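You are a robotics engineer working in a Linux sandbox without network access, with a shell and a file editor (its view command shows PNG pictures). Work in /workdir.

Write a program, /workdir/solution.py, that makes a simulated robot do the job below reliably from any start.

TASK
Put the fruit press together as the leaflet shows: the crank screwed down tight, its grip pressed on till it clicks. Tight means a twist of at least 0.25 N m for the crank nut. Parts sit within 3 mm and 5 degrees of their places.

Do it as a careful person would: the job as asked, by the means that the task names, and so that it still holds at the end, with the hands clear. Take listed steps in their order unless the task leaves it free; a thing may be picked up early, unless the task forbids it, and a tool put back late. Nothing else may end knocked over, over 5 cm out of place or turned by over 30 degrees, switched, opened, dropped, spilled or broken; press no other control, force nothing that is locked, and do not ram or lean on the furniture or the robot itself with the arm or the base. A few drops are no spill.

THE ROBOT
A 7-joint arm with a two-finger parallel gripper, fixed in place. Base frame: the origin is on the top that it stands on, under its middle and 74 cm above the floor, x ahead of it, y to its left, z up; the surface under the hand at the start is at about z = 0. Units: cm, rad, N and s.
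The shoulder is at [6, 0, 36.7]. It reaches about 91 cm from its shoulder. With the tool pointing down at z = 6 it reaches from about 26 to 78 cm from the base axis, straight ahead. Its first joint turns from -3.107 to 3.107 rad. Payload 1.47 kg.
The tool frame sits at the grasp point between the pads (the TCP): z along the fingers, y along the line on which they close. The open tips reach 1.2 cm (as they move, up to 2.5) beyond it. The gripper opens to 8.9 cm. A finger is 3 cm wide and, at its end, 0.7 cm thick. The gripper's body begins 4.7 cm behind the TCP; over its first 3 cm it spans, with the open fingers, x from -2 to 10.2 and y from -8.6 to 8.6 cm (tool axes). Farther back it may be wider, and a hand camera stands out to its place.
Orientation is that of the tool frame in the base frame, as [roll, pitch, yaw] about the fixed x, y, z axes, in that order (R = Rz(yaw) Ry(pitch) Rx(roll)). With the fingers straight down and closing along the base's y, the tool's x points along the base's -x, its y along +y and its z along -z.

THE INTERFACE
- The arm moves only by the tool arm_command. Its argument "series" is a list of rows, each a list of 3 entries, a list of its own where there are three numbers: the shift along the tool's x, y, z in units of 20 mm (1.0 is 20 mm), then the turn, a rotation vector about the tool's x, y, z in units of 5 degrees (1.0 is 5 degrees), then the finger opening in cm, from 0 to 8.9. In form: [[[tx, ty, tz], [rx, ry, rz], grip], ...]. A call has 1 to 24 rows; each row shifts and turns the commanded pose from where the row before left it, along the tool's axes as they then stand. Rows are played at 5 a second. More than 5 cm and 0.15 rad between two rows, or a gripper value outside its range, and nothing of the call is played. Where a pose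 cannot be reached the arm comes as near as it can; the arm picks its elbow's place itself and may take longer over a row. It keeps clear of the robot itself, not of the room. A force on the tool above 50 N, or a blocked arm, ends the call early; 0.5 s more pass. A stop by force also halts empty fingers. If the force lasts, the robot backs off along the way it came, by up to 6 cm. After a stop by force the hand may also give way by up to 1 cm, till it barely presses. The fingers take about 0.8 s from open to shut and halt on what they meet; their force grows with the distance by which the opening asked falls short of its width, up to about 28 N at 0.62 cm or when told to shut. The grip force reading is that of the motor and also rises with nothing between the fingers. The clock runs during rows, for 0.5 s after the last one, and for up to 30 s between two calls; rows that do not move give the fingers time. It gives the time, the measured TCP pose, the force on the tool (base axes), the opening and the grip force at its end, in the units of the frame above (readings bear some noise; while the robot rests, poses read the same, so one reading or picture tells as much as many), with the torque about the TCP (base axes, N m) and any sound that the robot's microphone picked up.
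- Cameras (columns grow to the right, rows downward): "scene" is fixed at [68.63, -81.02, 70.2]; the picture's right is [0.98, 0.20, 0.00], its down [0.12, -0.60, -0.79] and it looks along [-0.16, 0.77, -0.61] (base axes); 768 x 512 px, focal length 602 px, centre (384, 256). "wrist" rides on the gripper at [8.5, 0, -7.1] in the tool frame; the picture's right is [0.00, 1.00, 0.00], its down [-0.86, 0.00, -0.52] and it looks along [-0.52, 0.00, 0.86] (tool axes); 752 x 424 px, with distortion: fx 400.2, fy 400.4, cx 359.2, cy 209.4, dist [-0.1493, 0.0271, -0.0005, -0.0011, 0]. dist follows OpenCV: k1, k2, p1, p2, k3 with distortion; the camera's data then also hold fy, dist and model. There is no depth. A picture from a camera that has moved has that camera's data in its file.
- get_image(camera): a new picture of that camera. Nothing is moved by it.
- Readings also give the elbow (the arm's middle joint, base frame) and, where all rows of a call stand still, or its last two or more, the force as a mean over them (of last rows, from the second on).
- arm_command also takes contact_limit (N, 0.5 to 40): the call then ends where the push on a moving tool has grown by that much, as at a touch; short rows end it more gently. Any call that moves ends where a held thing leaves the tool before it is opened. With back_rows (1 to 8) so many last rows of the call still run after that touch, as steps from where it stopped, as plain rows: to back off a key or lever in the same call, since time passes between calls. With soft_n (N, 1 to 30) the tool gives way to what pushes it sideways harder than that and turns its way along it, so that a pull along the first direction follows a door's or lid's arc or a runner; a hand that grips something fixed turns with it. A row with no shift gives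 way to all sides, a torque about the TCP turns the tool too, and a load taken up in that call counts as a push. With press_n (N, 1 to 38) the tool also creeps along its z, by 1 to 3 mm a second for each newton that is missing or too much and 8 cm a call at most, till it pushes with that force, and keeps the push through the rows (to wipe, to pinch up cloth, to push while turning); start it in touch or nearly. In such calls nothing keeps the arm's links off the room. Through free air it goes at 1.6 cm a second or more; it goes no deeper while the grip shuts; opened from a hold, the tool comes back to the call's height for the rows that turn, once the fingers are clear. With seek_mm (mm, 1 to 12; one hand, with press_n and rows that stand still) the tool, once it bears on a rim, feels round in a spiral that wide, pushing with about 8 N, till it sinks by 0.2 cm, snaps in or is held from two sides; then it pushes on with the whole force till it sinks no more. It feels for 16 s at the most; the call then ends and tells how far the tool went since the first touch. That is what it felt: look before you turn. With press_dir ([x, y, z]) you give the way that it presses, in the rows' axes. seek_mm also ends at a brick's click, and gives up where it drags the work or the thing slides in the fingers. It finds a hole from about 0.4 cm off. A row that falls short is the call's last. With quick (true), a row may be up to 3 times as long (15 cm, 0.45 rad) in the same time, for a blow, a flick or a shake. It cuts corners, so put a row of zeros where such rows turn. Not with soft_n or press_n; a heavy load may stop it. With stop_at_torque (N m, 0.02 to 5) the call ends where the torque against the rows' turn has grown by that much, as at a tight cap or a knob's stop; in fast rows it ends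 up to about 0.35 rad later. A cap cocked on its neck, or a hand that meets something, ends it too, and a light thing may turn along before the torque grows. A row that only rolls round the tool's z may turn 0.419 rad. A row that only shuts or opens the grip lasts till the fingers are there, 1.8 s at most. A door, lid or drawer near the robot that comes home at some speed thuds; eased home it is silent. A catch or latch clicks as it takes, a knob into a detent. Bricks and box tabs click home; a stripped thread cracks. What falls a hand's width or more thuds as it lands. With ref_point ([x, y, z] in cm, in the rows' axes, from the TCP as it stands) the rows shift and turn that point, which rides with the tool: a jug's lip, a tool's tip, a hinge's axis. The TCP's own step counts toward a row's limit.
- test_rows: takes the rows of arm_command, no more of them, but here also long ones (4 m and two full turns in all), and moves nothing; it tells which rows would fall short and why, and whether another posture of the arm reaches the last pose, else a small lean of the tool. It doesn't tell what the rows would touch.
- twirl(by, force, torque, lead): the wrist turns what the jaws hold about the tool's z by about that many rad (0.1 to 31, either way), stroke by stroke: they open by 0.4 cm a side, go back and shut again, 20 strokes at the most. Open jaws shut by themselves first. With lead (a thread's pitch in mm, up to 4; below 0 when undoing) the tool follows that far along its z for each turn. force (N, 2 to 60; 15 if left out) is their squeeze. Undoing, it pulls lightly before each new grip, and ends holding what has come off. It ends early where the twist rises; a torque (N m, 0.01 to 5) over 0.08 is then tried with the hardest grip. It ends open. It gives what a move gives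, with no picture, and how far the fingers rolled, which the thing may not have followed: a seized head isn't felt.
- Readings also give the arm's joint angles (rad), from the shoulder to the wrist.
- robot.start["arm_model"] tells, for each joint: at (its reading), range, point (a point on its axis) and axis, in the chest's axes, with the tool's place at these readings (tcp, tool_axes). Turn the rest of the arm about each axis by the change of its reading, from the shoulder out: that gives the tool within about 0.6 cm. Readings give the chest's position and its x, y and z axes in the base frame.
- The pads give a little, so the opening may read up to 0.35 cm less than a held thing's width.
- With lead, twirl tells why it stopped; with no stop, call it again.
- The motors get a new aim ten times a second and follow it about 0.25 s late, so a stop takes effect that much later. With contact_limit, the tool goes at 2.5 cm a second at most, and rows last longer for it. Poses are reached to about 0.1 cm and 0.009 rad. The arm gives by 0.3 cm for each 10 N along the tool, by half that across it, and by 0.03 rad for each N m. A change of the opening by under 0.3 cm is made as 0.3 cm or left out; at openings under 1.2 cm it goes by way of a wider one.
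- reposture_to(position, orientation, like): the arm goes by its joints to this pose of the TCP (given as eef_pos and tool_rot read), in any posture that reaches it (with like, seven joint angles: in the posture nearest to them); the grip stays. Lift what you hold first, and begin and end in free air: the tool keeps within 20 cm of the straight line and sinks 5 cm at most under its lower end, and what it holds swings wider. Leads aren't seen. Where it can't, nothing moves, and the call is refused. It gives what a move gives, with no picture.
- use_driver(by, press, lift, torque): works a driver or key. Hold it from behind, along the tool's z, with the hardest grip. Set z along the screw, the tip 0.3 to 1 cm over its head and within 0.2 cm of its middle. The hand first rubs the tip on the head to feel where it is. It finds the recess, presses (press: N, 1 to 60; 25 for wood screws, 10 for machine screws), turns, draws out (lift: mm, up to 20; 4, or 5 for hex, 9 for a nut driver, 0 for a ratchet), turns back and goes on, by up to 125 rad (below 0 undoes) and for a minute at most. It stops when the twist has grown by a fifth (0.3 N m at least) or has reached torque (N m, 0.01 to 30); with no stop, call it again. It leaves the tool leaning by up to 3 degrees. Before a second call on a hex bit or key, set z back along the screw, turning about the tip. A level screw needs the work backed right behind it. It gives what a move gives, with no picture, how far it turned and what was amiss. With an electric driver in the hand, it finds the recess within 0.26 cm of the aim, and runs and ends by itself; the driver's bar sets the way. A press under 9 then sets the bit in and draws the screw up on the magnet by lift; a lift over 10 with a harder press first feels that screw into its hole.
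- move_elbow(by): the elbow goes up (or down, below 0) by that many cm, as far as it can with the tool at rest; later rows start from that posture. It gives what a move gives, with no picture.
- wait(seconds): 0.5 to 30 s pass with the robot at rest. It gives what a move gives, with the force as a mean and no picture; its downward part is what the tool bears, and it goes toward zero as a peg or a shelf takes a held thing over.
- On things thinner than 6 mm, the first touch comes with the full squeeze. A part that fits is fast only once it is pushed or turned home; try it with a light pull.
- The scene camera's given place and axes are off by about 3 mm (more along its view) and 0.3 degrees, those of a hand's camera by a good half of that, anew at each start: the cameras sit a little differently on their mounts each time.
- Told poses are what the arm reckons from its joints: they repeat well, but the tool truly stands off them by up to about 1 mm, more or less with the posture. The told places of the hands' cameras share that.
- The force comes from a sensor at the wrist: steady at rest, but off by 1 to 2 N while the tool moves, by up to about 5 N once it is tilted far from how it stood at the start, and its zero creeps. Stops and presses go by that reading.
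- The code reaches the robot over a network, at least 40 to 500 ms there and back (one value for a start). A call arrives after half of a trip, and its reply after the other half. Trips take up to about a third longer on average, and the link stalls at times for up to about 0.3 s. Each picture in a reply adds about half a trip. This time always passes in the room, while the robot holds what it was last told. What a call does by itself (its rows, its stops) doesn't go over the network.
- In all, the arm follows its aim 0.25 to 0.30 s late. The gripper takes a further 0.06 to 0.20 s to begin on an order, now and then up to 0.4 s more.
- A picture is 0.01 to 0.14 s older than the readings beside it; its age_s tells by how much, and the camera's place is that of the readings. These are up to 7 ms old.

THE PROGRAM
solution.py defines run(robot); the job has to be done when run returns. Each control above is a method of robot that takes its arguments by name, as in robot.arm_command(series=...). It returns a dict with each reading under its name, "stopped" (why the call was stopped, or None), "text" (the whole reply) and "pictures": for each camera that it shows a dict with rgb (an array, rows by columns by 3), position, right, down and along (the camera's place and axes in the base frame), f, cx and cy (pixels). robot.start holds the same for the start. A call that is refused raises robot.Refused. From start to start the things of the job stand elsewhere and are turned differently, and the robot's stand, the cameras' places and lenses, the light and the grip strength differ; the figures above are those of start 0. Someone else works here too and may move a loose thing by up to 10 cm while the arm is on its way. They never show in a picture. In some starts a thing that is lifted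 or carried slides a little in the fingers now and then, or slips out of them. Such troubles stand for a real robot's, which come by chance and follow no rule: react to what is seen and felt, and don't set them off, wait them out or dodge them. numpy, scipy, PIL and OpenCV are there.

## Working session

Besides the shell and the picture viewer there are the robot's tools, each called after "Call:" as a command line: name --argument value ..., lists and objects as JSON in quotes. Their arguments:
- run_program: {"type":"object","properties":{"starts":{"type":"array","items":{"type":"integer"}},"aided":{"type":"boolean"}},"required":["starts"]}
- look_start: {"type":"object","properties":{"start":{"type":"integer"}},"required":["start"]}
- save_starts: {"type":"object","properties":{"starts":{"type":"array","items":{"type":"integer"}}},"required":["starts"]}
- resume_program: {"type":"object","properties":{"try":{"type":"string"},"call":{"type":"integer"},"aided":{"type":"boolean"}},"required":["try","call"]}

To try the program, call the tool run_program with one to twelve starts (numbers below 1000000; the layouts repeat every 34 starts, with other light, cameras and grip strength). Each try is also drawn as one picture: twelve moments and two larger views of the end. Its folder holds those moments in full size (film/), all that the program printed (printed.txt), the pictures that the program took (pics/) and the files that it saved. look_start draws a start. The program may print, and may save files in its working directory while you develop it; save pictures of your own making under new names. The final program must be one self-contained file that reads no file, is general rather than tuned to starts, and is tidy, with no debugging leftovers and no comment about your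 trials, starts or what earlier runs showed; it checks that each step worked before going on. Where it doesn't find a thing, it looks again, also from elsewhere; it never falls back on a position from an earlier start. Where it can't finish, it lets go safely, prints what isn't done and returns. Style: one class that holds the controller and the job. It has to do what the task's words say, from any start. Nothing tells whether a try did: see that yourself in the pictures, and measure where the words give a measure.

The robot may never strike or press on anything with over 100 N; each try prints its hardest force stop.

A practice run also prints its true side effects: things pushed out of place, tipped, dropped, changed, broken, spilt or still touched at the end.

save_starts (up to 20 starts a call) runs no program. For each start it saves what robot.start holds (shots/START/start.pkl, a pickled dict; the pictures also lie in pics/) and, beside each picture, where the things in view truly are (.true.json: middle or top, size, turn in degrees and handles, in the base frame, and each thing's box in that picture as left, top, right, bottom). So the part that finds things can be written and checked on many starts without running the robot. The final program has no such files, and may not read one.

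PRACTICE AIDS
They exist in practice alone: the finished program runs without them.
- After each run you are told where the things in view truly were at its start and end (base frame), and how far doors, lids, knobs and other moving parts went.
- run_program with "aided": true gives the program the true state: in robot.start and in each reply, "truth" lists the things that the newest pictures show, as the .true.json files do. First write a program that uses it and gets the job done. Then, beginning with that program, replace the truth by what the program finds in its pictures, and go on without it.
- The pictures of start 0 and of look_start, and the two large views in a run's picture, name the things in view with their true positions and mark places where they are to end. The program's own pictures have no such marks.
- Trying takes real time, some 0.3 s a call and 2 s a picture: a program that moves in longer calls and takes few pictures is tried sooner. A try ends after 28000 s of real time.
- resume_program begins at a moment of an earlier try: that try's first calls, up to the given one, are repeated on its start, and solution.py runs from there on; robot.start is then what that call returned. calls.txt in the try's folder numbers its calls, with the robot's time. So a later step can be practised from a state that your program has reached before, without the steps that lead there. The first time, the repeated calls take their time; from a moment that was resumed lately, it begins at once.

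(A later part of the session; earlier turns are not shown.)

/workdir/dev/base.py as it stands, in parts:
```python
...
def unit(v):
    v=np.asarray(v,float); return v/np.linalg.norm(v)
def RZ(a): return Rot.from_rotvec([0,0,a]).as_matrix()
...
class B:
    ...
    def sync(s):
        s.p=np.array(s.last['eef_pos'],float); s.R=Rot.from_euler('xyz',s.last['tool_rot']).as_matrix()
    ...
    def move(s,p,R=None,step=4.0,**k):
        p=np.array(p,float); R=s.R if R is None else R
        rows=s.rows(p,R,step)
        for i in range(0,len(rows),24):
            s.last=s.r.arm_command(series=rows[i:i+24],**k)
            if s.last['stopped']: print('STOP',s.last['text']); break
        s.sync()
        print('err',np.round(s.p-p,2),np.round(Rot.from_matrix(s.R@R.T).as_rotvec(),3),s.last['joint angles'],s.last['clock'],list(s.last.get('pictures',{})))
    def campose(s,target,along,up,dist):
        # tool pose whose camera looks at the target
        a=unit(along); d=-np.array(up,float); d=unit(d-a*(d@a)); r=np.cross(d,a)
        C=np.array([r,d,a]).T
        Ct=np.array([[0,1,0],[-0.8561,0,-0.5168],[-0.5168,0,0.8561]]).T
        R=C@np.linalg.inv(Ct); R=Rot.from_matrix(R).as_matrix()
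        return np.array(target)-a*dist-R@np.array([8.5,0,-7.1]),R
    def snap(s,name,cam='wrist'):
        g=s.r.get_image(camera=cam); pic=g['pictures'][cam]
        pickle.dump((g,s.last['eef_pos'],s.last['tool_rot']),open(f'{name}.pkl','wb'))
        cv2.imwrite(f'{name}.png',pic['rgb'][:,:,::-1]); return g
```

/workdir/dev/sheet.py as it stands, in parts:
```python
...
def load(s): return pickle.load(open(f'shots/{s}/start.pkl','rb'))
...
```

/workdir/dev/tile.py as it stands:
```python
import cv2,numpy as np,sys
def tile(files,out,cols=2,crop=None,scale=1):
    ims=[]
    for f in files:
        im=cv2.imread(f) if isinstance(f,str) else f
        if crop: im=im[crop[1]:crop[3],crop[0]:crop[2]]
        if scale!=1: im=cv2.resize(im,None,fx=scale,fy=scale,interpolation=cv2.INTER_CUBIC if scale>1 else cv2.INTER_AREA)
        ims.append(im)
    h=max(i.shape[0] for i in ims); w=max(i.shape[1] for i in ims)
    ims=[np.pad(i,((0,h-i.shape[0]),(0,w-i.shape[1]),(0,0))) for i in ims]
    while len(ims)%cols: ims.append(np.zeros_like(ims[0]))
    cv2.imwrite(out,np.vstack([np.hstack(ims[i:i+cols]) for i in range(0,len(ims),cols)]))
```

View /workdir/dev/a.png

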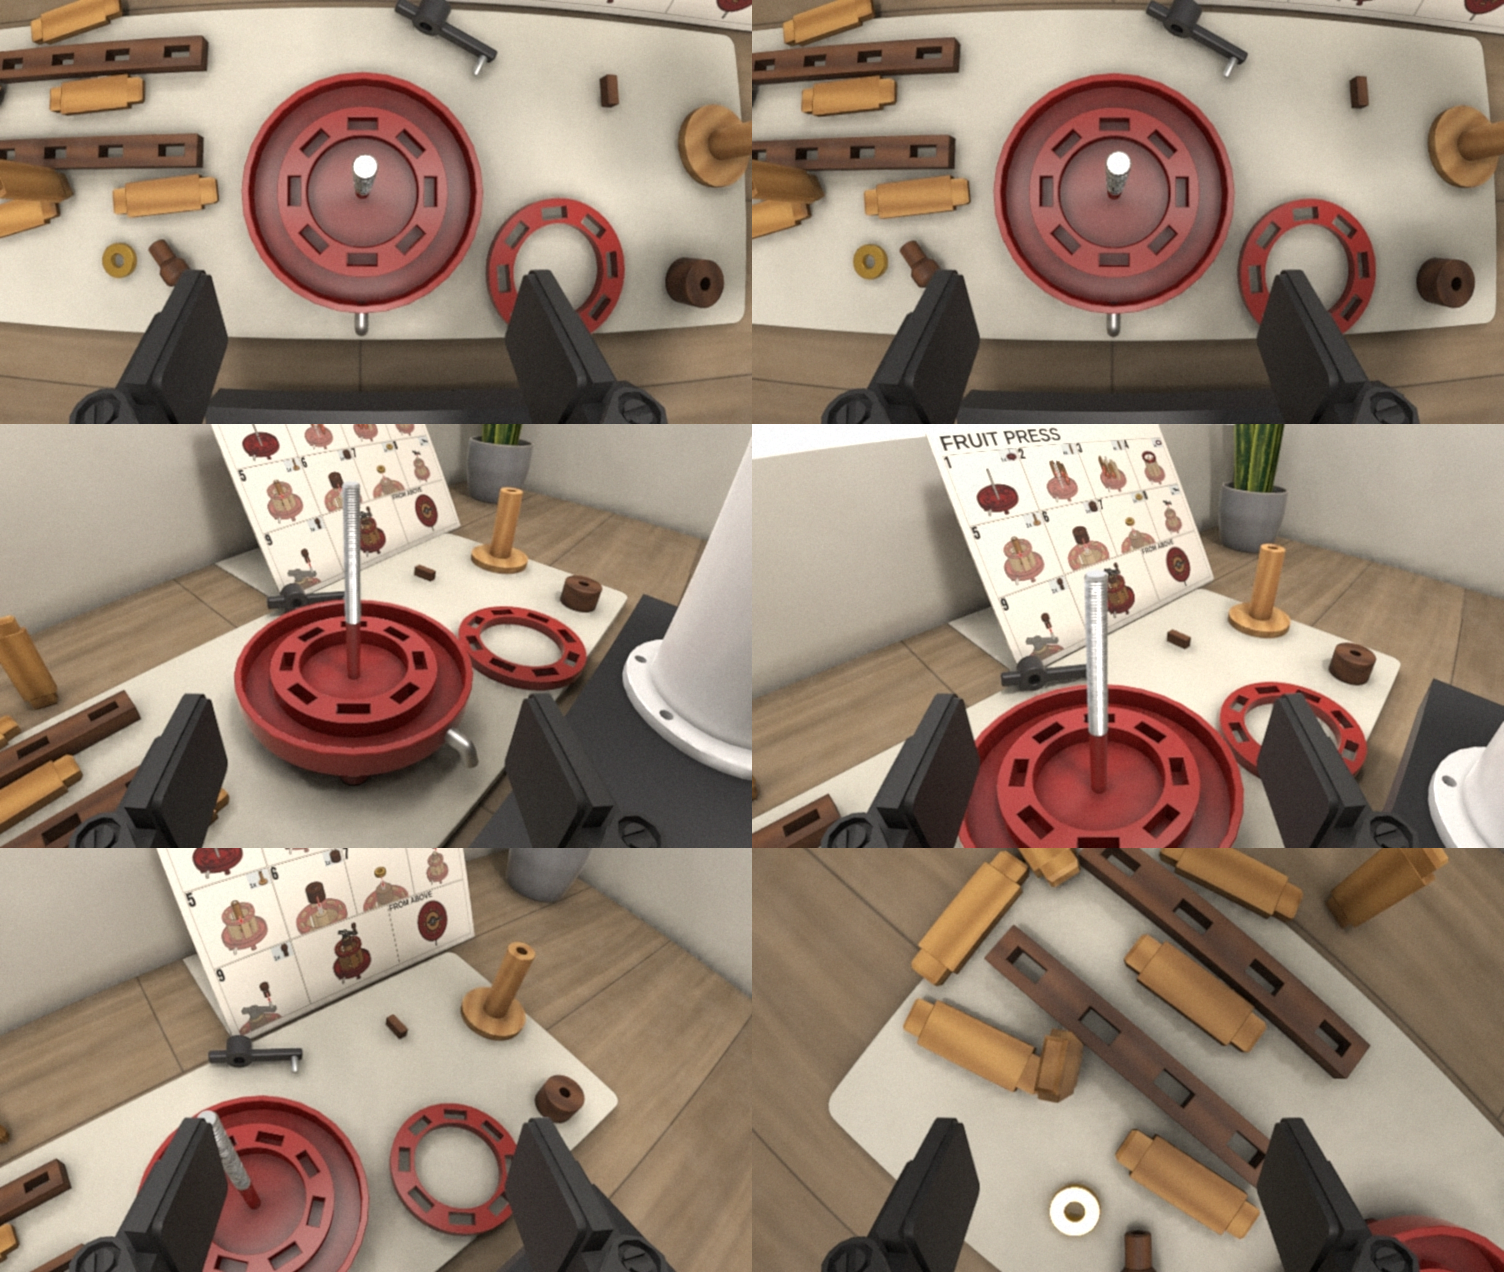

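View /workdir/dev/b.png

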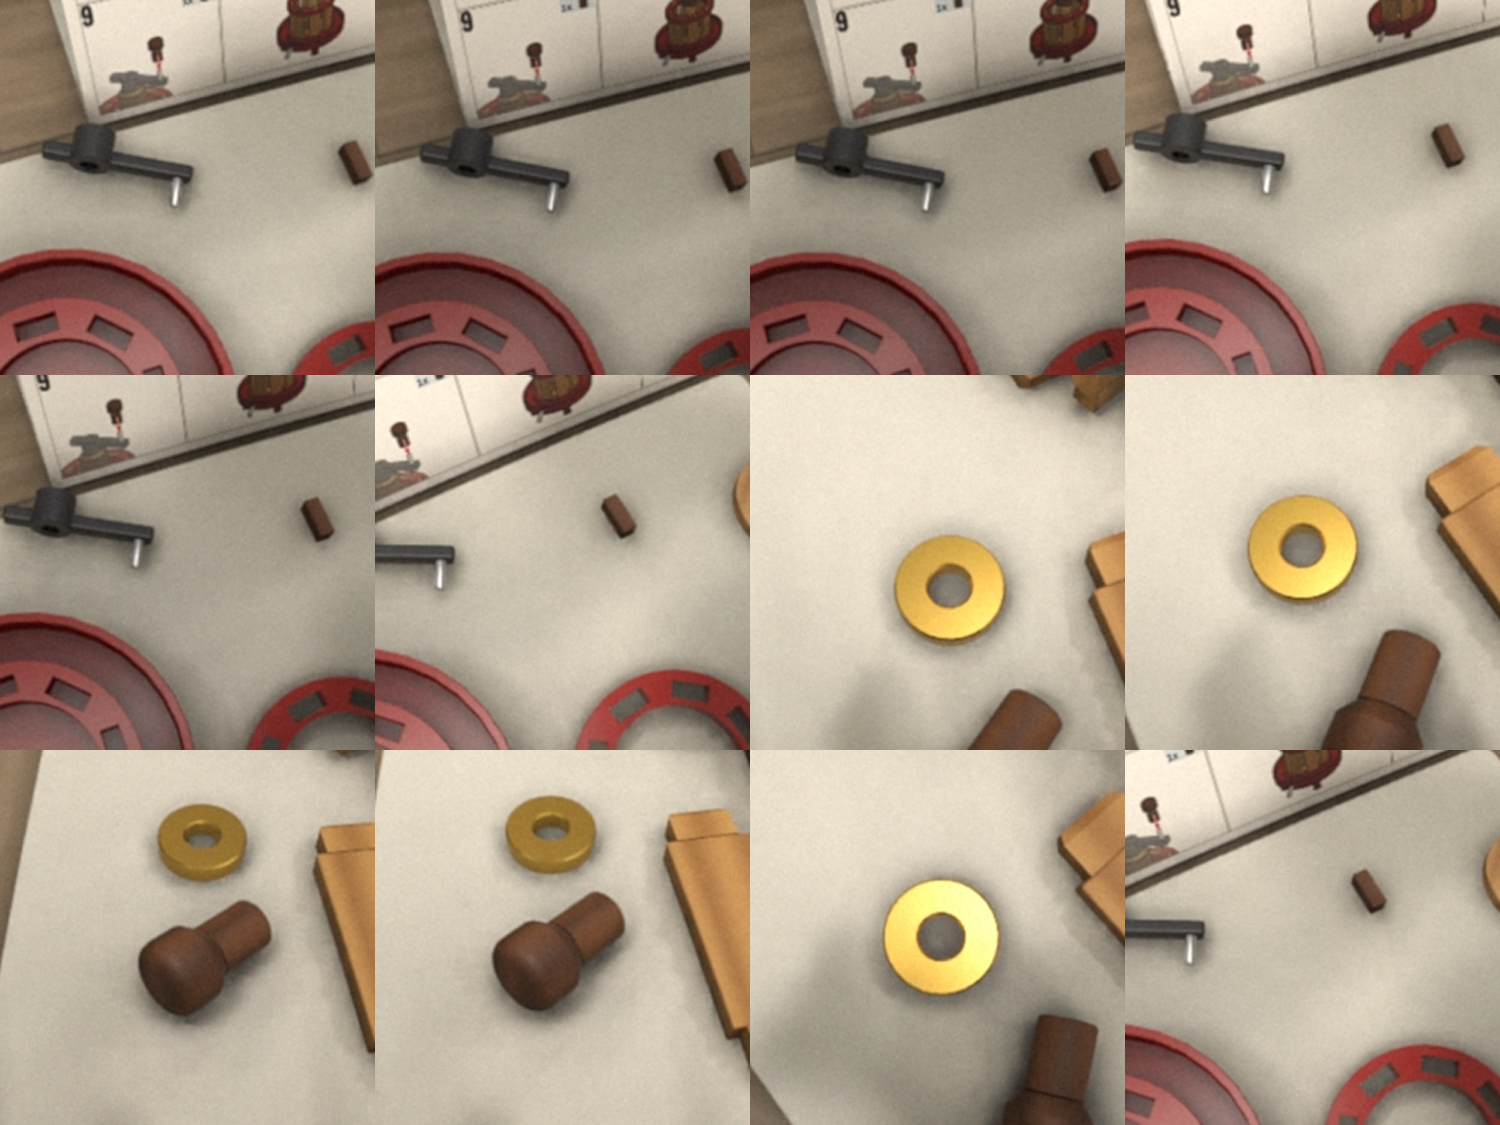

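```bash
cd /workdir; cut -c1-200 runs/005_start3/printed.txt | head -30; python3 - <<'E'
import pickle,numpy as np
from scipy.spatial.transform import Rotation as Rot
np.set_printoptions(precision=4,suppress=True,linewidth=150)
for s in (0,1,3,10):
    d=pickle.load(open(f'shots/{s}/start.pkl','rb')); m=d['arm_model']
    P=np.array(m['point'])+0; A=np.array(m['axis']); T=np.array(m['tcp']); R=np.array(m['tool_axes']).T
    for i in range(6,-1,-1):
        Q=Rot.from_rotvec(-A[i]*m['at'][i]).as_matrix()
        for j in range(i+1,7): P[j]=P[i]+Q@(P[j]-P[i]); A[j]=Q@A[j]
        T=P[i]+Q@(T-P[i]); R=Q@R
    print(s,d['chest position'],d['chest axes']); print(np.hstack([P,A])); print(T,R.ravel())
for s in range(34):
    d=pickle.load(open(f'shots/{s}/start.pkl','rb')); print(s,d['chest position'],d['arm_model']['point'][0],d['eef_pos'],d['joint angles'],d['pictures']['scene']['position'], d['pictures']['wrist']['f'],d['pictures']['wrist']['dist'][0])
E
```

```text
err [0.   0.01 0.  ] [0. 0. 0.] [1.599, -0.749, -1.126, 2.173, -0.672, 1.396, -2.398] 0.8 []
err [-0.    0.   -0.02] [ 0.003 -0.003 -0.   ] [1.299, -1.712, -0.176, 3.163, -0.733, 1.524, 1.281] 6.0 []
err [ 0.01 -0.03  0.09] [0.001 0.005 0.003] [1.957, -2.009, -0.513, 3.161, -1.141, 2.131, 1.656] 6.9 []
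err [8.29 0.08 2.37] [-0.005  0.482 -0.001] [2.046, -2.019, -0.506, 3.159, -1.148, 2.196, 1.716] 7.8 []
err [-0.01 -0.01 -0.04] [ 0.002 -0.001  0.002] [2.112, -1.913, -0.417, 3.074, -1.061, 2.189, 1.761] 8.8 []
err [ 5.56 10.28 -0.04] [-0.245  0.563 -0.72 ] [1.932, -2.014, -0.264, 3.163, -0.977, 2.082, 1.552] 9.7 []
err [ 5.56 10.27  7.39] [-0.246  0.565 -0.719] [1.932, -2.009, -0.265, 3.159, -0.976, 2.082, 1.555] 10.5 []
err [0. 0. 0.] [0. 0. 0.] [1.932, -2.009, -0.265, 3.159, -0.976, 2.082, 1.555] 11.4 []
err [-0.02 -0.08 -0.04] [-0.002  0.002 -0.   ] [1.99, 0.316, -0.209, 2.246, -0.592, 1.967, 2.768] 13.8 []
err [-0.    0.11 -0.02] [ 0.004 -0.004  0.004] [1.943, 0.641, -0.173, 2.187, -0.539, 1.728, 2.894] 15.0 []
err [-0.01 -0.06  0.05] [ 0.     0.006 -0.004] [1.89, 0.569, -0.237, 2.396, -0.649, 1.66, 2.922] 16.4 []
err [ 0.02 -0.01  0.  ] [0.002 0.003 0.001] [1.913, 0.22, -0.248, 2.473, -0.716, 1.902, 2.801] 17.7 []
err [ 1.54 14.96 -0.02] [-0.345 -0.524 -0.245] [1.953, -0.585, -0.171, 2.934, -0.705, 1.873, 2.653] 19.1 []
err [ 1.43 14.14 17.63] [-0.329 -0.494 -0.238] [1.95, -0.642, -0.169, 2.978, -0.698, 1.855, 2.648] 19.9 []
err [ 0.01  0.03 -0.83] [ 0.001  0.001 -0.   ] [1.948, -0.646, -0.168, 2.974, -0.698, 1.861, 2.644] 20.9 []
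err [ 6.15 18.51 -0.86] [-0.064 -0.005 -0.954] [1.955, -0.656, -0.161, 2.981, -0.695, 1.864, 2.642] 21.7 []
err [ 6.15 18.51 20.58] [-0.064 -0.005 -0.954] [1.955, -0.656, -0.162, 2.981, -0.695, 1.864, 2.642] 22.5 []
err [ 0.    0.   -0.86] [0. 0. 0.] [1.955, -0.656, -0.162, 2.981, -0.695, 1.864, 2.642] 23.4 []
err [ 2.11  7.64 -0.86] [-0.05   0.036  0.445] [1.955, -0.656, -0.162, 2.981, -0.695, 1.864, 2.642] 24.2 []
err [ 2.11  7.64 20.58] [-0.05   0.036  0.445] [1.955, -0.656, -0.162, 2.981, -0.695, 1.864, 2.642] 25.0 []
err [ 0.    0.   -0.86] [0. 0. 0.] [1.955, -0.656, -0.162, 2.981, -0.695, 1.864, 2.642] 25.9 []
err [-12.42   2.93  -0.48] [-0.128 -0.335 -0.372] [2.379, -1.983, -0.653, 3.163, -1.452, 2.751, 2.061] 27.3 []
err [-12.4    2.91  19.94] [-0.131 -0.341 -0.376] [2.381, -1.974, -0.66, 3.163, -1.454, 2.754, 2.07] 28.1 []
err [-0.08 -0.04 -0.05] [0. 0. 0.] [2.37, -1.939, -0.63, 3.149, -1.408, 2.723, 2.084] 29.1 []
err [-10.63   7.76   0.02] [-0.132  0.211 -1.08 ] [2.428, -2.023, -0.614, 3.164, -1.459, 2.806, 2.028] 29.9 []
err [-10.62   7.75  22.81] [-0.132  0.208 -1.082] [2.428, -2.021, -0.616, 3.164, -1.459, 2.805, 2.03] 30.7 []
err [0. 0. 0.] [0. 0. 0.] [2.428, -2.021, -0.616, 3.164, -1.459, 2.805, 2.03] 31.6 []
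err [-10.13  -1.98   0.02] [0.032 0.234 0.311] [2.428, -2.021, -0.616, 3.164, -1.459, 2.805, 2.03] 32.4 []
err [-10.13  -1.98  22.81] [0.032 0.234 0.311] [2.428, -2.021, -0.616, 3.164, -1.459, 2.805, 2.03] 33.2 []
err [0. 0. 0.] [0. 0. 0.] [2.428, -2.021, -0.616, 3.164, -1.459, 2.805, 2.03] 34.2 []
0 [0.0, -0.02, 36.69] [[1.0, 0.0, 0.0], [0.0, 1.0, 0.0], [0.0, 0.0, 1.0]]
[[ 6.      0.      0.      0.      0.      1.    ]
 [ 6.      0.      0.      0.      1.      0.    ]
 [ 6.0023 -0.0048 29.3019 -0.     -0.      1.    ]
 [11.2511 -0.002  29.296  -0.0001  1.      0.0001]
 [ 3.4913 -0.0058 63.5417 -0.     -0.0001  1.    ]
 [ 3.4913 -0.0058 63.5417  0.0001  1.      0.0001]
 [-4.1052 -0.0069 73.248  -0.0001 -0.0001  1.    ]]
[-4.11  -0.011 88.228] [-1.     -0.0001 -0.0001  0.0001 -1.     -0.0001 -0.0001 -0.0001  1.    ]
1 [-0.01, -0.01, 36.68] [[1.0, 0.0004, 0.0], [-0.0004, 1.0, 0.0], [0.0, 0.0, 1.0]]
[[ 6.      0.      0.      0.      0.      1.    ]
 [ 6.      0.      0.      0.      1.      0.    ]
 [ 6.0013  0.005  29.3029 -0.0001 -0.      1.    ]
 [11.2458  0.0071 29.301   0.      1.      0.0001]
 [ 3.4876  0.0043 63.5508 -0.     -0.      1.    ]
 [ 3.4876  0.0043 63.5508  0.0001  0.9999  0.0001]
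 [-4.1116 -0.0003 73.2565  0.0001 -0.0001  1.    ]]
[-4.1089  0.0015 88.2365] [-1.     -0.0001  0.0001  0.0001 -1.     -0.0001  0.0001 -0.0001  1.    ]
3 [0.01, -0.01, 36.7] [[1.0, -0.0002, 0.0], [0.0002, 1.0, 0.0], [0.0, 0.0, 1.0]]
[[ 6.      0.      0.      0.      0.      1.    ]
 [ 6.      0.      0.     -0.      1.      0.    ]
 [ 5.9981 -0.     29.3003 -0.      0.      1.    ]
 [11.249   0.0028 29.3022  0.0001  1.      0.    ]
 [ 3.4946  0.0038 63.5525  0.     -0.      1.    ]
 [ 3.4946  0.0038 63.5525  0.0002  1.     -0.    ]
 [-4.1055  0.0125 73.2577  0.0001  0.0001  1.    ]]
[-4.1036  0.0193 88.2377] [-1.     -0.0001  0.0001  0.0001 -1.      0.0001  0.0001  0.0001  1.    ]
10 [0.01, 0.01, 36.71] [[1.0, 0.0, 0.0], [0.0, 1.0, 0.0], [0.0, 0.0, 1.0]]
[[ 6.      0.      0.      0.      0.      1.    ]
 [ 6.      0.      0.     -0.0001  1.      0.    ]
 [ 6.0059 -0.0013 29.3043  0.      0.      1.    ]
 [11.2535  0.0044 29.2993  0.      1.     -0.    ]
 [ 3.5042  0.0047 63.5494  0.0001  0.      1.    ]
 [ 3.5042  0.0047 63.5494  0.0001  1.     -0.0001]
 [-4.0929 -0.0002 73.2431  0.0001  0.0001  1.    ]]
[-4.0927 -0.0067 88.2231] [-1.      0.0001  0.0001 -0.0001 -1.      0.0001  0.0001  0.0001  1.    ]
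0 [0.0, -0.02, 36.69] [6.0, 0.0, 0.0] [37.11, 14.21, 37.08] [1.199, -0.588, -0.621, 2.34, -0.34, 1.312, -2.391] [ 68.63 -81.02  70.2 ] 400.2 -0.1493
1 [-0.01, -0.01, 36.68] [6.0, 0.0, 0.0] [44.88, -11.4, 33.9] [-1.799, -0.874, 1.161, 2.18, 0.789, 1.454, 2.203] [ 47.44 -75.98  83.32] 400.2 -0.1493
2 [0.01, 0.01, 36.71] [6.0, 0.0, 0.0] [40.41, 22.56, 38.63] [0.86, -0.234, -0.251, 2.107, -0.061, 1.262, -2.51] [ 47.71 -72.16  87.64] 400.2 -0.1493
3 [0.01, -0.01, 36.7] [6.0, 0.0, 0.0] [45.72, 6.94, 35.04] [1.599, -0.749, -1.126, 2.173, -0.674, 1.396, -2.398] [-21.65  81.71  69.34] 400.2 -0.1493
4 [0.0, -0.02, 36.7] [6.0, 0.0, 0.0] [46.06, 4.79, 29.63] [1.499, -0.635, -1.213, 2.29, -0.644, 1.187, -2.505] [ -6.86 -96.66  74.9 ] 400.2 -0.1493
5 [-0.0, 0.0, 36.7] [6.0, 0.0, 0.0] [42.41, -31.34, 30.26] [-0.559, 0.059, -0.155, 2.044, 0.01, 1.038, 2.423] [  4.86 -82.86  97.3 ] 400.2 -0.1493
6 [0.01, -0.0, 36.68] [6.0, 0.0, 0.0] [39.78, -23.64, 39.38] [-0.981, -0.237, 0.332, 2.084, 0.079, 1.285, 2.461] [48.94 70.43 90.79] 400.2 -0.1493
7 [-0.02, -0.02, 36.7] [6.0, 0.0, 0.0] [50.79, 5.36, 32.87] [1.85, -0.953, -1.299, 2.03, -0.904, 1.51, -2.339] [ 50.06 -76.12  79.79] 400.2 -0.1493
8 [-0.0, 0.0, 36.7] [6.0, 0.0, 0.0] [32.67, -35.97, 29.25] [-0.948, -0.033, 0.016, 2.183, -0.002, 0.991, 2.21] [-14.55 -77.47  96.1 ] 400.2 -0.1493
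9 [0.02, 0.0, 36.7] [6.0, 0.0, 0.0] [44.77, -11.55, 32.18] [-1.833, -0.927, 1.194, 2.206, 0.845, 1.454, 2.161] [ -7.25 -88.99  92.75] 400.2 -0.1493
10 [0.01, 0.01, 36.71] [6.0, 0.0, 0.0] [42.58, -15.34, 38.29] [-0.822, -0.297, 0.375, 2.161, 0.113, 1.26, 2.646] [ 28.73  -3.84 113.79] 400.2 -0.1493
11 [0.01, 0.0, 36.7] [6.0, 0.0, 0.0] [45.49, 8.75, 31.02] [1.578, -0.627, -1.18, 2.265, -0.616, 1.216, -2.421] [ 54.36 -83.75  66.43] 400.2 -0.1493
12 [-0.0, 0.01, 36.7] [6.0, 0.0, 0.0] [12.81, 38.2, 32.79] [1.272, -0.272, 0.113, 2.32, 0.035, 1.094, -1.775] [102.1  -28.14  80.66] 400.2 -0.1493
13 [0.0, 0.0, 36.71] [6.0, 0.0, 0.0] [50.34, -4.75, 37.99] [1.515, -0.71, -1.251, 1.96, -0.67, 1.475, -2.707] [ -0.24 -86.45  97.1 ] 400.2 -0.1493
14 [-0.01, 0.02, 36.68] [6.0, 0.0, 0.0] [42.03, -2.25, 34.57] [1.307, -0.935, -1.014, 2.3, -0.756, 1.494, -2.524] [ 64.79 -85.87  82.75] 400.2 -0.1493
15 [-0.01, -0.01, 36.7] [6.0, 0.0, 0.0] [29.66, -28.09, 36.75] [-0.956, -0.374, 0.075, 2.293, 0.028, 1.22, 2.244] [ 81.35 -74.74  85.63] 400.2 -0.1493
16 [0.0, 0.0, 36.69] [6.0, 0.0, 0.0] [42.76, 29.41, 39.49] [0.569, -0.03, 0.105, 1.878, 0.003, 1.293, -2.47] [ 67.79 -93.75  70.23] 400.2 -0.1493
17 [0.01, 0.0, 36.7] [6.0, 0.0, 0.0] [17.41, -34.52, 31.17] [-1.346, -0.342, 0.089, 2.429, 0.035, 1.052, 1.862] [-33.82 -91.56 110.12] 400.2 -0.1493
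18 [-0.0, 0.01, 36.7] [6.0, 0.0, 0.0] [30.89, 23.5, 29.1] [0.761, -0.393, -0.003, 2.534, -0.002, 1.0, -2.382] [ 67.94 -80.36  77.04] 400.2 -0.1493
19 [0.01, 0.0, 36.71] [6.0, 0.0, 0.0] [46.18, 3.43, 29.58] [1.471, -0.651, -1.216, 2.292, -0.653, 1.192, -2.531] [-21.76 -94.7  126.75] 400.2 -0.1493
20 [-0.0, -0.01, 36.7] [6.0, 0.0, 0.0] [30.38, 35.45, 30.75] [0.855, -0.108, 0.11, 2.218, 0.014, 1.031, -2.185] [ 50.19 -67.65  90.42] 400.2 -0.1493
21 [0.01, -0.02, 36.68] [6.0, 0.0, 0.0] [45.73, 7.16, 31.61] [1.559, -0.665, -1.175, 2.251, -0.642, 1.257, -2.436] [  -6.57 -105.49  122.82] 400.2 -0.1493
22 [0.0, 0.0, 36.7] [6.0, 0.0, 0.0] [28.66, -21.32, 31.86] [-0.862, -0.548, 0.094, 2.566, 0.054, 1.122, 2.337] [ -9.53 -64.36  84.92] 400.2 -0.1493
23 [0.01, -0.01, 36.68] [6.0, 0.0, 0.0] [45.21, 9.97, 30.56] [1.593, -0.597, -1.182, 2.274, -0.595, 1.189, -2.412] [ 70.36 -76.34  87.1 ] 400.2 -0.1493
24 [-0.01, 0.01, 36.7] [6.0, 0.0, 0.0] [36.47, -28.5, 38.96] [-0.717, -0.208, -0.031, 2.08, -0.007, 1.269, 2.396] [52.93 71.82 75.02] 400.2 -0.1493
25 [-0.01, 0.01, 36.71] [6.0, 0.0, 0.0] [38.15, 37.36, 39.07] [0.737, 0.047, 0.127, 1.801, -0.007, 1.292, -2.278] [ 54.12 -92.74 116.31] 400.2 -0.1493
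26 [-0.0, 0.01, 36.68] [6.0, 0.0, 0.0] [14.54, -43.03, 35.91] [-1.424, -0.12, 0.047, 2.08, 0.007, 1.183, 1.761] [  11.71 -104.36   77.72] 400.2 -0.1493
27 [0.02, 0.01, 36.69] [6.0, 0.0, 0.0] [42.78, 17.33, 30.69] [1.3, -0.274, -0.808, 2.295, -0.227, 1.051, -2.517] [ 41.73 -64.99  90.33] 400.2 -0.1493
28 [-0.0, 0.01, 36.68] [6.0, 0.0, 0.0] [44.81, -11.68, 29.68] [-1.838, -0.932, 1.244, 2.25, 0.881, 1.395, 2.147] [  -7.78 -114.33   70.35] 400.2 -0.1493
29 [-0.02, -0.01, 36.71] [6.0, 0.0, 0.0] [25.66, -25.89, 35.42] [-1.026, -0.517, 0.089, 2.442, 0.047, 1.216, 2.175] [63.91 70.15 85.5 ] 400.2 -0.1493
30 [-0.0, 0.02, 36.68] [6.0, 0.0, 0.0] [17.71, 45.88, 29.21] [1.216, 0.049, 0.106, 2.087, -0.005, 1.005, -1.815] [-36.47  91.88  55.53] 400.2 -0.1493
31 [0.01, -0.02, 36.71] [6.0, 0.0, 0.0] [45.91, 6.24, 37.3] [1.599, -0.77, -1.094, 2.121, -0.67, 1.464, -2.407] [-3.96 90.41 85.04] 400.2 -0.1493
32 [0.02, -0.0, 36.7] [6.0, 0.0, 0.0] [38.06, 37.42, 37.95] [0.738, 0.051, 0.127, 1.831, -0.007, 1.262, -2.274] [ 40.53 -75.32  85.04] 400.2 -0.1493
33 [0.0, 0.0, 36.69] [6.0, 0.0, 0.0] [9.94, -47.09, 37.77] [-1.477, -0.017, -0.01, 1.915, 0.0, 1.244, 1.655] [  6.97 -90.89  96.98] 400.2 -0.1493
```

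View /workdir/runs/005_start3/film.png

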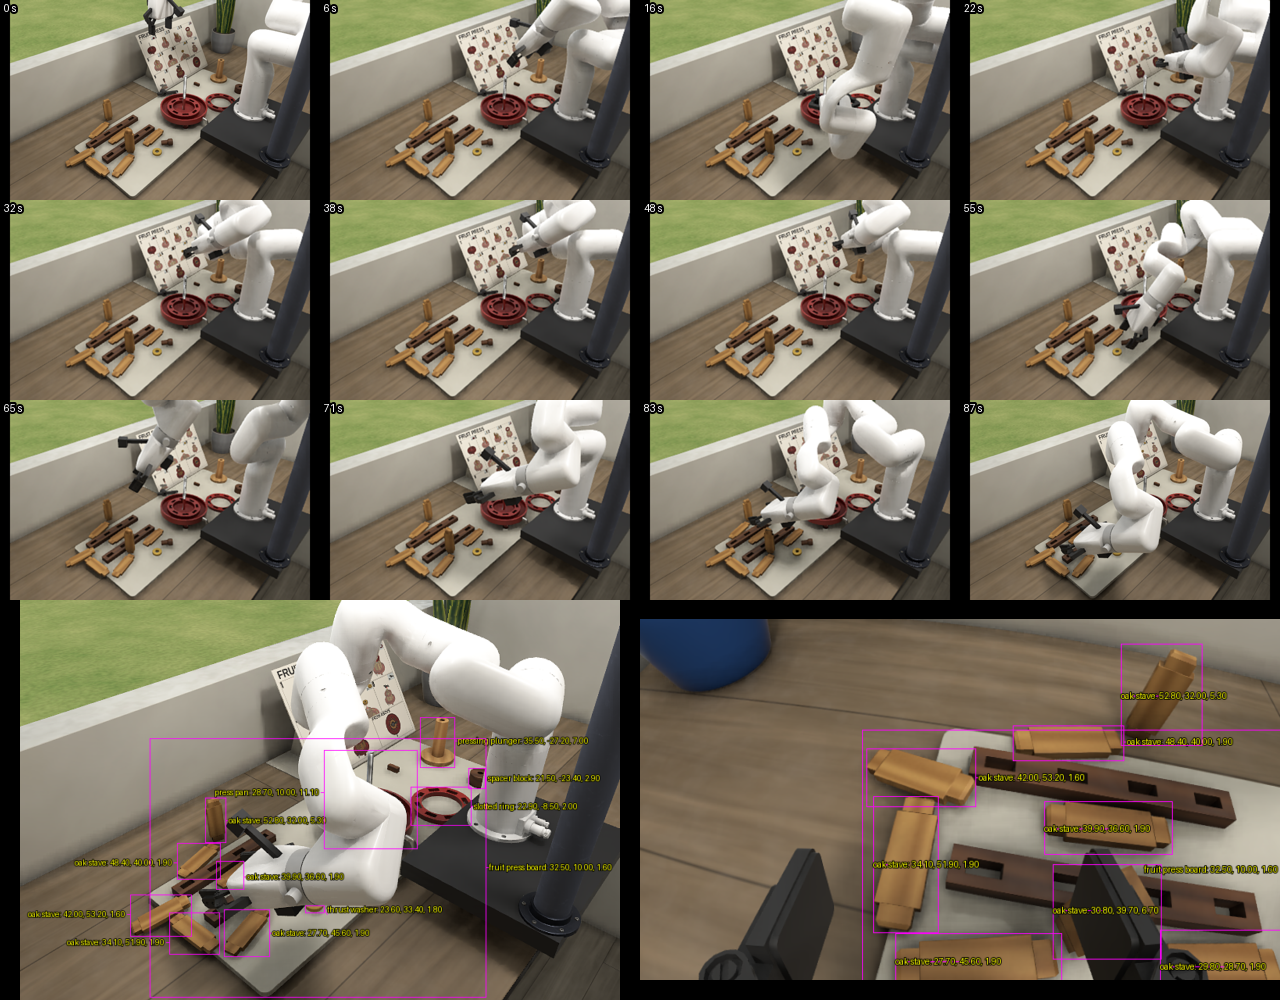

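```bash
cd /workdir; cat > dev/kin0.py <<'E'
SHOULDER = np.array([6.0, 0.0, 36.7])
UPPER = np.array([5.25, 0.0, 29.3])
FORE = np.array([-7.75, 0.0, 34.25])
WRIST = np.array([-7.6, 0.0, 9.7])
HAND = 14.98
Q_LO = np.array([-3.054, -2.024, -3.054, -0.052, -3.054, -1.658, -3.054])
Q_HI = np.array([3.054, 2.059, 3.054, 3.159, 3.054, 3.106, 3.054])
def axis_rot(a, k):
    a = np.asarray(a, float); c, s = np.cos(a), np.sin(a)
    R = np.zeros(a.shape + (3, 3)); i, j = (k + 1) % 3, (k + 2) % 3
    R[..., k, k] = 1; R[..., i, i] = c; R[..., j, j] = c; R[..., j, i] = s; R[..., i, j] = -s
    return R
def fk(q):
    q = np.asarray(q, float)
    R3 = axis_rot(q[..., 0], 2) @ axis_rot(q[..., 1], 1) @ axis_rot(q[..., 2], 2)
    R4 = R3 @ axis_rot(q[..., 3], 1)
    R6 = R4 @ axis_rot(q[..., 4], 2) @ axis_rot(q[..., 5], 1)
    R = R6 @ axis_rot(q[..., 6] + np.pi, 2)
    e = SHOULDER + R3 @ UPPER; w = e + R4 @ FORE
    return w + R6 @ WRIST + R[..., 2] * HAND, R, e, w, R3, R4, R6
def ik(p, R, n=120):
    q7 = np.linspace(Q_LO[6], Q_HI[6], n)
    R6 = R @ axis_rot(-q7 - np.pi, 2)
    w = p - R[:, 2] * HAND - R6 @ WRIST - SHOULDER
    d = np.linalg.norm(w, axis=1); a, b = np.linalg.norm(UPPER), np.linalg.norm(FORE)
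    c = (d * d - a * a - b * b) / (2 * a * b)
    ok = np.abs(c) < 1
    q7, R6, w, d, c = q7[ok], R6[ok], w[ok], d[ok], c[ok]
    q4 = np.arccos(c) + np.arctan2(UPPER[0], UPPER[2]) - np.arctan2(FORE[0], FORE[2])
    E = axis_rot(q4, 1); m = (UPPER + E @ FORE) / d[:, None]; nn = w / d[:, None]
    y = np.array([0, 1., 0]); mx = np.cross(y, m)
    cb, sb = (E[:, :, 2] * m).sum(1), (E[:, :, 2] * mx).sum(1)
    a6 = R6[:, :, 1]; al = (a6 * nn).sum(1); e1 = a6 - nn * al[:, None]; ap = np.linalg.norm(e1, axis=1); e1 /= ap[:, None] + 1e-12
    e2 = np.cross(nn, e1); cp = -cb * al / (sb * ap + 1e-12); ok = np.abs(cp) < 1
    out = []
    for sg in (1, -1):
        x = e1 * cp[:, None] + sg * e2 * np.sqrt(np.clip(1 - cp * cp, 0, 1))[:, None]
        R3 = np.stack([x, np.cross(nn, x), nn], 2) @ np.stack([mx, np.broadcast_to(y, m.shape), m], 1)
        M = np.swapaxes(R3 @ E, 1, 2) @ R6
        q5 = np.arctan2(-M[:, 0, 1], M[:, 1, 1]); q6 = np.arctan2(-M[:, 2, 0], M[:, 2, 2]); q6 = np.where(q6 < -2.4, q6 + 2 * np.pi, q6)
        for s2 in (1, -1):
            q2 = s2 * np.arccos(np.clip(R3[:, 2, 2], -1, 1))
            q1 = np.arctan2(s2 * R3[:, 1, 2], s2 * R3[:, 0, 2]); q3 = np.arctan2(s2 * R3[:, 2, 1], -s2 * R3[:, 2, 0])
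            out.append(np.stack([q1, q2, q3, q4, q5, q6, q7], 1)[ok])
    q = np.concatenate(out)
    return q[((q > Q_LO) & (q < Q_HI)).all(1)]
def best_ik(p,R,cur=None):
    q=ik(np.array(p,float),R)
    if not len(q): return None
    _,_,e,w,*_=fk(q)
    marg=np.minimum(q-Q_LO,Q_HI-q).min(1)
    cost=q[:,2]**2*.5+.15*q[:,4]**2+np.maximum(0,.4-marg)*10-e[:,2]*.05+np.maximum(0,22-w[:,2])*.3
    if cur is not None: cost+=.05*np.abs(q-cur).sum(1)
    return q[np.argmin(cost)]
E
cat >> dev/base.py <<'E'
    def go(s,p,R):
        q=best_ik(p,R,np.array(s.last['joint angles']))
        if q is None: print('no ik',p); return False
        try:
            s.last=s.r.reposture_to(position=[float(x) for x in p],orientation=[float(x) for x in Rot.from_matrix(R).as_euler('xyz')],like=[float(x) for x in q])
        except s.r.Refused as e:
            print('refused',np.round(p,1),np.round(q,2),e); return False
        s.sync()
        print('go',np.round(s.p-p,2),np.round(Rot.from_matrix(s.R@R.T).as_rotvec(),3),np.round(q,2),np.round(s.last['joint angles']-q,2),s.last['clock'],s.last['stopped'])
        return True
    def view(s,name,tg,az,el,dist,hi=24):
        z=np.array([0,0,1.]);h=np.array([np.cos(az),np.sin(az),0]); el=np.radians(el)
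        p,R=s.campose(tg,h*np.cos(el)-z*np.sin(el),-(h*np.sin(el)+z*np.cos(el)),dist)
        if s.p[2]<hi-1: s.move([s.p[0],s.p[1],hi])
        if not s.go(np.array([p[0],p[1],max(p[2],hi)]),R): return
        if p[2]<hi: s.move(p,R,step=3)
        s.snap(name)
E
cat dev/base.py dev/kin0.py > /tmp/k.py; cat >> /tmp/k.py <<'E'
d=pickle.load(open('shots/1/start.pkl','rb'))
p,R,e,*_=fk(d['joint angles']); print(p,d['eef_pos'],e,d['elbow'],Rot.from_matrix(R).as_euler('xyz'))
t=time.time();q=ik(p,R);print(time.time()-t,len(q)); P,RR,*_=fk(q); print(np.abs(P-p).max(),np.abs(RR-R).max(), best_ik(p,R))
E
python3 /tmp/k.py
cat dev/base.py dev/kin0.py > solution.py; cat >> solution.py <<'E'
def run(robot):
    b=B(robot)
    T={t['name']:np.array(t['centre']) for t in robot.start['truth']}
    pan=T['press pan'].copy(); pan[2]=6
    b.view('pan0',pan,0,85,32,26); b.view('pan1',pan+[0,0,4],0,55,32,26); b.view('pan2',pan+[0,0,4],1.5,45,30,26); b.view('pan3',pan+[0,0,4],-1.5,35,30,26)
    b.view('pan4',pan+[0,0,13],-1.2,30,19,26);b.view('pan5',pan+[0,0,13],-1.2,70,17,26)
    for n,k in (('slotted ring','ring'),('crank nut','nut'),('spacer block','spacer'),('pressing plunger','plunger'),('crank grip','grip')):
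        c=T[n]; a=np.arctan2(c[1],c[0])
        d={'plunger':26,'ring':21}.get(k,18.5)
        if k=='nut': a=-1.0
        if k=='grip':
            b.view(k+'0',c,1.6,85,d); b.view(k+'1',c,2.8,55,d+2); b.view(k+'2',c,-2.5,55,d+2); continue
        b.view(k+'0',c,a,88,d); b.view(k+'1',c,a+0.9,50,d+2); b.view(k+'2',c,a-0.9,45,d+3)
    c=np.array([53.4,18.2,5.3])
    b.view('st0',c,0.8,40,22); b.view('st1',c,-0.6,40,22); b.view('st2',c+[0,0,5],0.3,85,17)
    # gripper seen by the scene camera
    cam=robot.start['pictures']['scene']; 
    p=np.array([46,-42,36.]); 
    for i,(yaw,g) in enumerate([(0,8.9),(np.pi/2,8.9),(np.pi/2,6),(np.pi/2,3.3),(np.pi/2,1.0),(np.pi/2,0),(-np.pi/2,3.3),(0,3.3)]):
        al=unit(p-cam['position']); x=unit(np.cross(al,[0,0,1.])); zz=np.cross(al,x)
        if zz[2]>0: zz=-zz
        zz=unit(zz); R0=np.array([-x,np.cross(zz,-x),zz]).T
        R=R0@RZ(yaw)
        b.go(p+zz*5,R); b.grip=g
        b.last=robot.arm_command(series=[[[0,0,0],[0,0,0],g]]*2); print(b.last['gripper_width'])
        b.snap(f'hand{i}','scene'); b.snap(f'handw{i}')
E
```

```text
[ 44.86895488 -11.35662547  33.86593692] [44.88, -11.4, 33.9] [15.47018275 19.49073069 57.10783075] [15.52, 19.49, 57.1] [3.14032769e+00 1.53544156e-03 3.14022851e+00]
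0.0009400844573974609 142
1.3915979479861562e-10 2.9970598485612454e-12 [-1.16174047 -0.32805695  0.79591925  2.23581007  0.25677493  1.15113094
  2.64337815]
```

Call:
run_program --starts '[1]' --aided true

```text
start 1: the program ran to its end; ended at 161 s after 108 calls; force stops 0; side effects: none; picture: runs/006_start1/film.png
truly, at the start (base frame, cm): oak stave middle [28.9, 30.4, 3.6], turned -41.0 degrees; oak stave middle [29.1, 17.9, 3.6], turned 140.0 degrees; oak stave middle [25.9, 39.8, 1.9], turned -112.0 degrees; oak stave middle [19.9, 38.7, 5.3], turned -128.0 degrees; oak stave middle [13.4, 29.8, 1.9], turned 135.0 degrees; oak stave middle [22.6, 31.0, 1.9], turned -126.0 degrees; oak stave middle [38.3, 14.2, 1.9], turned 35.0 degrees; oak stave middle [53.4, 18.2, 5.3], turned 46.0 degrees; slotted ring middle [54.5, -18.4, 2.0], turned -45.0 degrees; pressing plunger middle [76.9, -21.0, 7.0], turned 22.0 degrees; spacer block middle [63.9, -26.3, 2.9], turned 51.0 degrees; thrust washer middle [15.8, 8.6, 1.8], turned -32.0 degrees; crank nut middle [60.7, -9.0, 2.7], turned 126.0 degrees; crank grip middle [29.2, 9.3, 2.6], turned 154.0 degrees; press pan middle [41.5, -0.9, 11.1], turned -45.0 degrees; fruit press board middle [44.2, 1.8, 1.6], turned -45.0 degrees
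truly, at the end (base frame, cm): oak stave middle [28.9, 30.4, 3.6], turned -41.0 degrees; oak stave middle [29.1, 17.9, 3.6], turned 140.0 degrees; oak stave middle [25.9, 39.8, 1.9], turned -112.0 degrees; oak stave middle [19.9, 38.7, 5.3], turned -128.0 degrees; oak stave middle [13.4, 29.8, 1.9], turned 135.0 degrees; oak stave middle [22.6, 31.0, 1.9], turned -126.0 degrees; oak stave middle [38.3, 14.2, 1.9], turned 35.0 degrees; oak stave middle [53.4, 18.2, 5.3], turned 46.0 degrees; slotted ring middle [54.5, -18.4, 2.0], turned -45.0 degrees; pressing plunger middle [76.9, -21.0, 7.0], turned 22.0 degrees; spacer block middle [63.9, -26.3, 2.9], turned 51.0 degrees; thrust washer middle [15.8, 8.6, 1.8], turned -32.0 degrees; crank nut middle [60.7, -9.0, 2.7], turned 126.0 degrees; crank grip middle [29.2, 9.3, 2.6], turned 154.0 degrees
02.0 []
go [-0.02  0.03 -0.02] [-0.001 -0.005  0.005] [ 0.38 -0.51  0.04  2.77  0.    0.95 -0.23] [ 0. -0. -0.  0. -0. -0.  0.] 103.8 None
err [-0.1  -0.    0.01] [0.001 0.005 0.   ] [0.37, -0.14, 0.045, 2.875, -0.014, 0.476, -0.215] 105.3 []
err [ 0.05 -0.01  0.  ] [ 0.001 -0.003  0.   ] [0.379, -0.51, 0.038, 2.766, 0.007, 0.951, -0.237] 106.8 []
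go [ 0.01  0.   -0.03] [-0.003 -0.001  0.001] [ 0.17 -0.09  0.11  2.51  0.39  0.46  2.28] [-0.06 -0.    0.06  0.    0.01 -0.   -0.01] 110.4 None
err [ 0.01  0.04 -0.04] [ 0.006  0.003 -0.   ] [0.113, 0.155, 0.209, 2.527, 0.639, 0.211, 2.049] 111.6 []
err [-0.08 -0.05  0.02] [-0.001 -0.001 -0.   ] [0.12, -0.093, 0.152, 2.51, 0.41, 0.469, 2.272] 113.0 []
go [ 0.02 -0.04  0.  ] [ 0.001 -0.001 -0.   ] [ 0.58  0.06  0.    2.28 -0.47  0.72 -1.62] [-0.05 -0.    0.04 -0.   -0.   -0.    0.  ] 118.2 None
err [-0.04  0.02 -0.  ] [ 0.001 -0.001 -0.002] [0.538, 0.253, 0.014, 2.316, -0.642, 0.524, -1.435] 119.4 []
err [-0.03  0.01 -0.06] [-0.001  0.003  0.003] [0.513, 0.063, 0.07, 2.283, -0.473, 0.728, -1.614] 120.8 []
go [-0.07  0.1  -0.01] [ 0.001  0.002 -0.   ] [-0.28  1.07  1.2   1.2  -0.76  1.85 -2.64] [ 0.01 -0.03 -0.04  0.    0.04 -0.02 -0.02] 123.6 None
err [-0.05 -0.03 -0.08] [-0.002  0.001  0.001] [-0.278, 1.121, 1.094, 1.279, -0.764, 1.7, -2.653] 124.8 []
go [-0.03 -0.01  0.01] [0. 0. 0.] [-0.6   0.56  0.15  1.63  1.83 -0.89  0.33] [ 0.02 -0.   -0.03 -0.    0.02  0.01 -0.01] 131.7 None
8.88
go [ 0.01 -0.06 -0.02] [-0.     0.002  0.002] [-0.65  0.19 -0.07  2.05 -1.37  0.64 -1.26] [ 0.07  0.   -0.08  0.    0.01 -0.01 -0.01] 137.8 None
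8.88
go [-0.01 -0.06 -0.03] [ 0.002  0.001 -0.   ] [-0.65  0.19 -0.07  2.05 -1.37  0.64 -1.26] [ 0.07  0.   -0.08  0.    0.01 -0.01 -0.01] 139.9 None
5.99
go [-0.02 -0.07 -0.03] [ 0.002  0.001 -0.   ] [-0.65  0.19 -0.07  2.05 -1.37  0.64 -1.26] [ 0.07  0.   -0.08  0.    0.01 -0.01 -0.01] 142.5 None
3.27
go [-0.02 -0.08 -0.03] [ 0.002  0.001 -0.   ] [-0.65  0.19 -0.07  2.05 -1.37  0.64 -1.26] [ 0.07  0.   -0.08  0.    0.01 -0.01 -0.01] 145.1 None
1.0
go [-0.02 -0.08 -0.03] [ 0.002  0.001 -0.   ] [-0.65  0.19 -0.07  2.05 -1.37  0.64 -1.26] [ 0.07  0.   -0.08  0.    0.01 -0.01 -0.01] 147.6 None
0.0
go [-0.   -0.   -0.02] [0.002 0.    0.004] [-0.44  0.2  -0.29  2.05 -1.33  0.6   1.87] [-0.04 -0.    0.04  0.   -0.01  0.   -0.  ] 153.6 None
3.27
go [-0.06  0.06 -0.  ] [-0.002  0.003 -0.001] [-0.6   0.56  0.15  1.63  1.83 -0.89  0.33] [ 0.02 -0.   -0.03  0.    0.01  0.01 -0.  ] 159.9 None
3.27
```

```bash
cd /workdir; grep -E "refused|no ik|STOP" runs/006_start1/printed.txt | cut -c1-300; ls runs/006_start1/*.png | xargs -n1 basename | tr '\n' ' '; cd dev; python3 -c "
from tile import *
import os
d='../runs/006_start1/'
f=lambda s:[d+x+'.png' for x in s.split() if os.path.exists(d+x+'.png')]
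tile(f('nut0 nut1 nut2 spacer1 plunger0 plunger2 grip0 grip1 grip2 st0 st1 st2'),'b.png',4,(220,70,500,350),1.4)
tile(f('hand0 hand1 hand2 hand3 hand4 hand5 hand6 hand7'),'a.png',2)
"
```

```text
refused [32.1 -0.9 29.7] [-0.69 -0.96  0.57  2.77  0.51  1.22  2.64] it found no way there; nothing moved
no ik [ 66.97492881 -27.56558103  24.        ]
no ik [ 79.85523263 -21.80702062  24.        ]
film.png grip0.png grip1.png grip2.png hand0.png hand1.png hand2.png hand3.png hand4.png hand5.png hand6.png hand7.png handw0.png handw1.png handw2.png handw3.png handw4.png handw5.png handw6.png handw7.png nut0.png nut1.png nut2.png pan0.png pan2.png pan3.png pan4.png pan5.png plunger1.png plunger2.png ring0.png ring1.png ring2.png spacer1.png spacer2.png st0.png st1.png st2.png 
```

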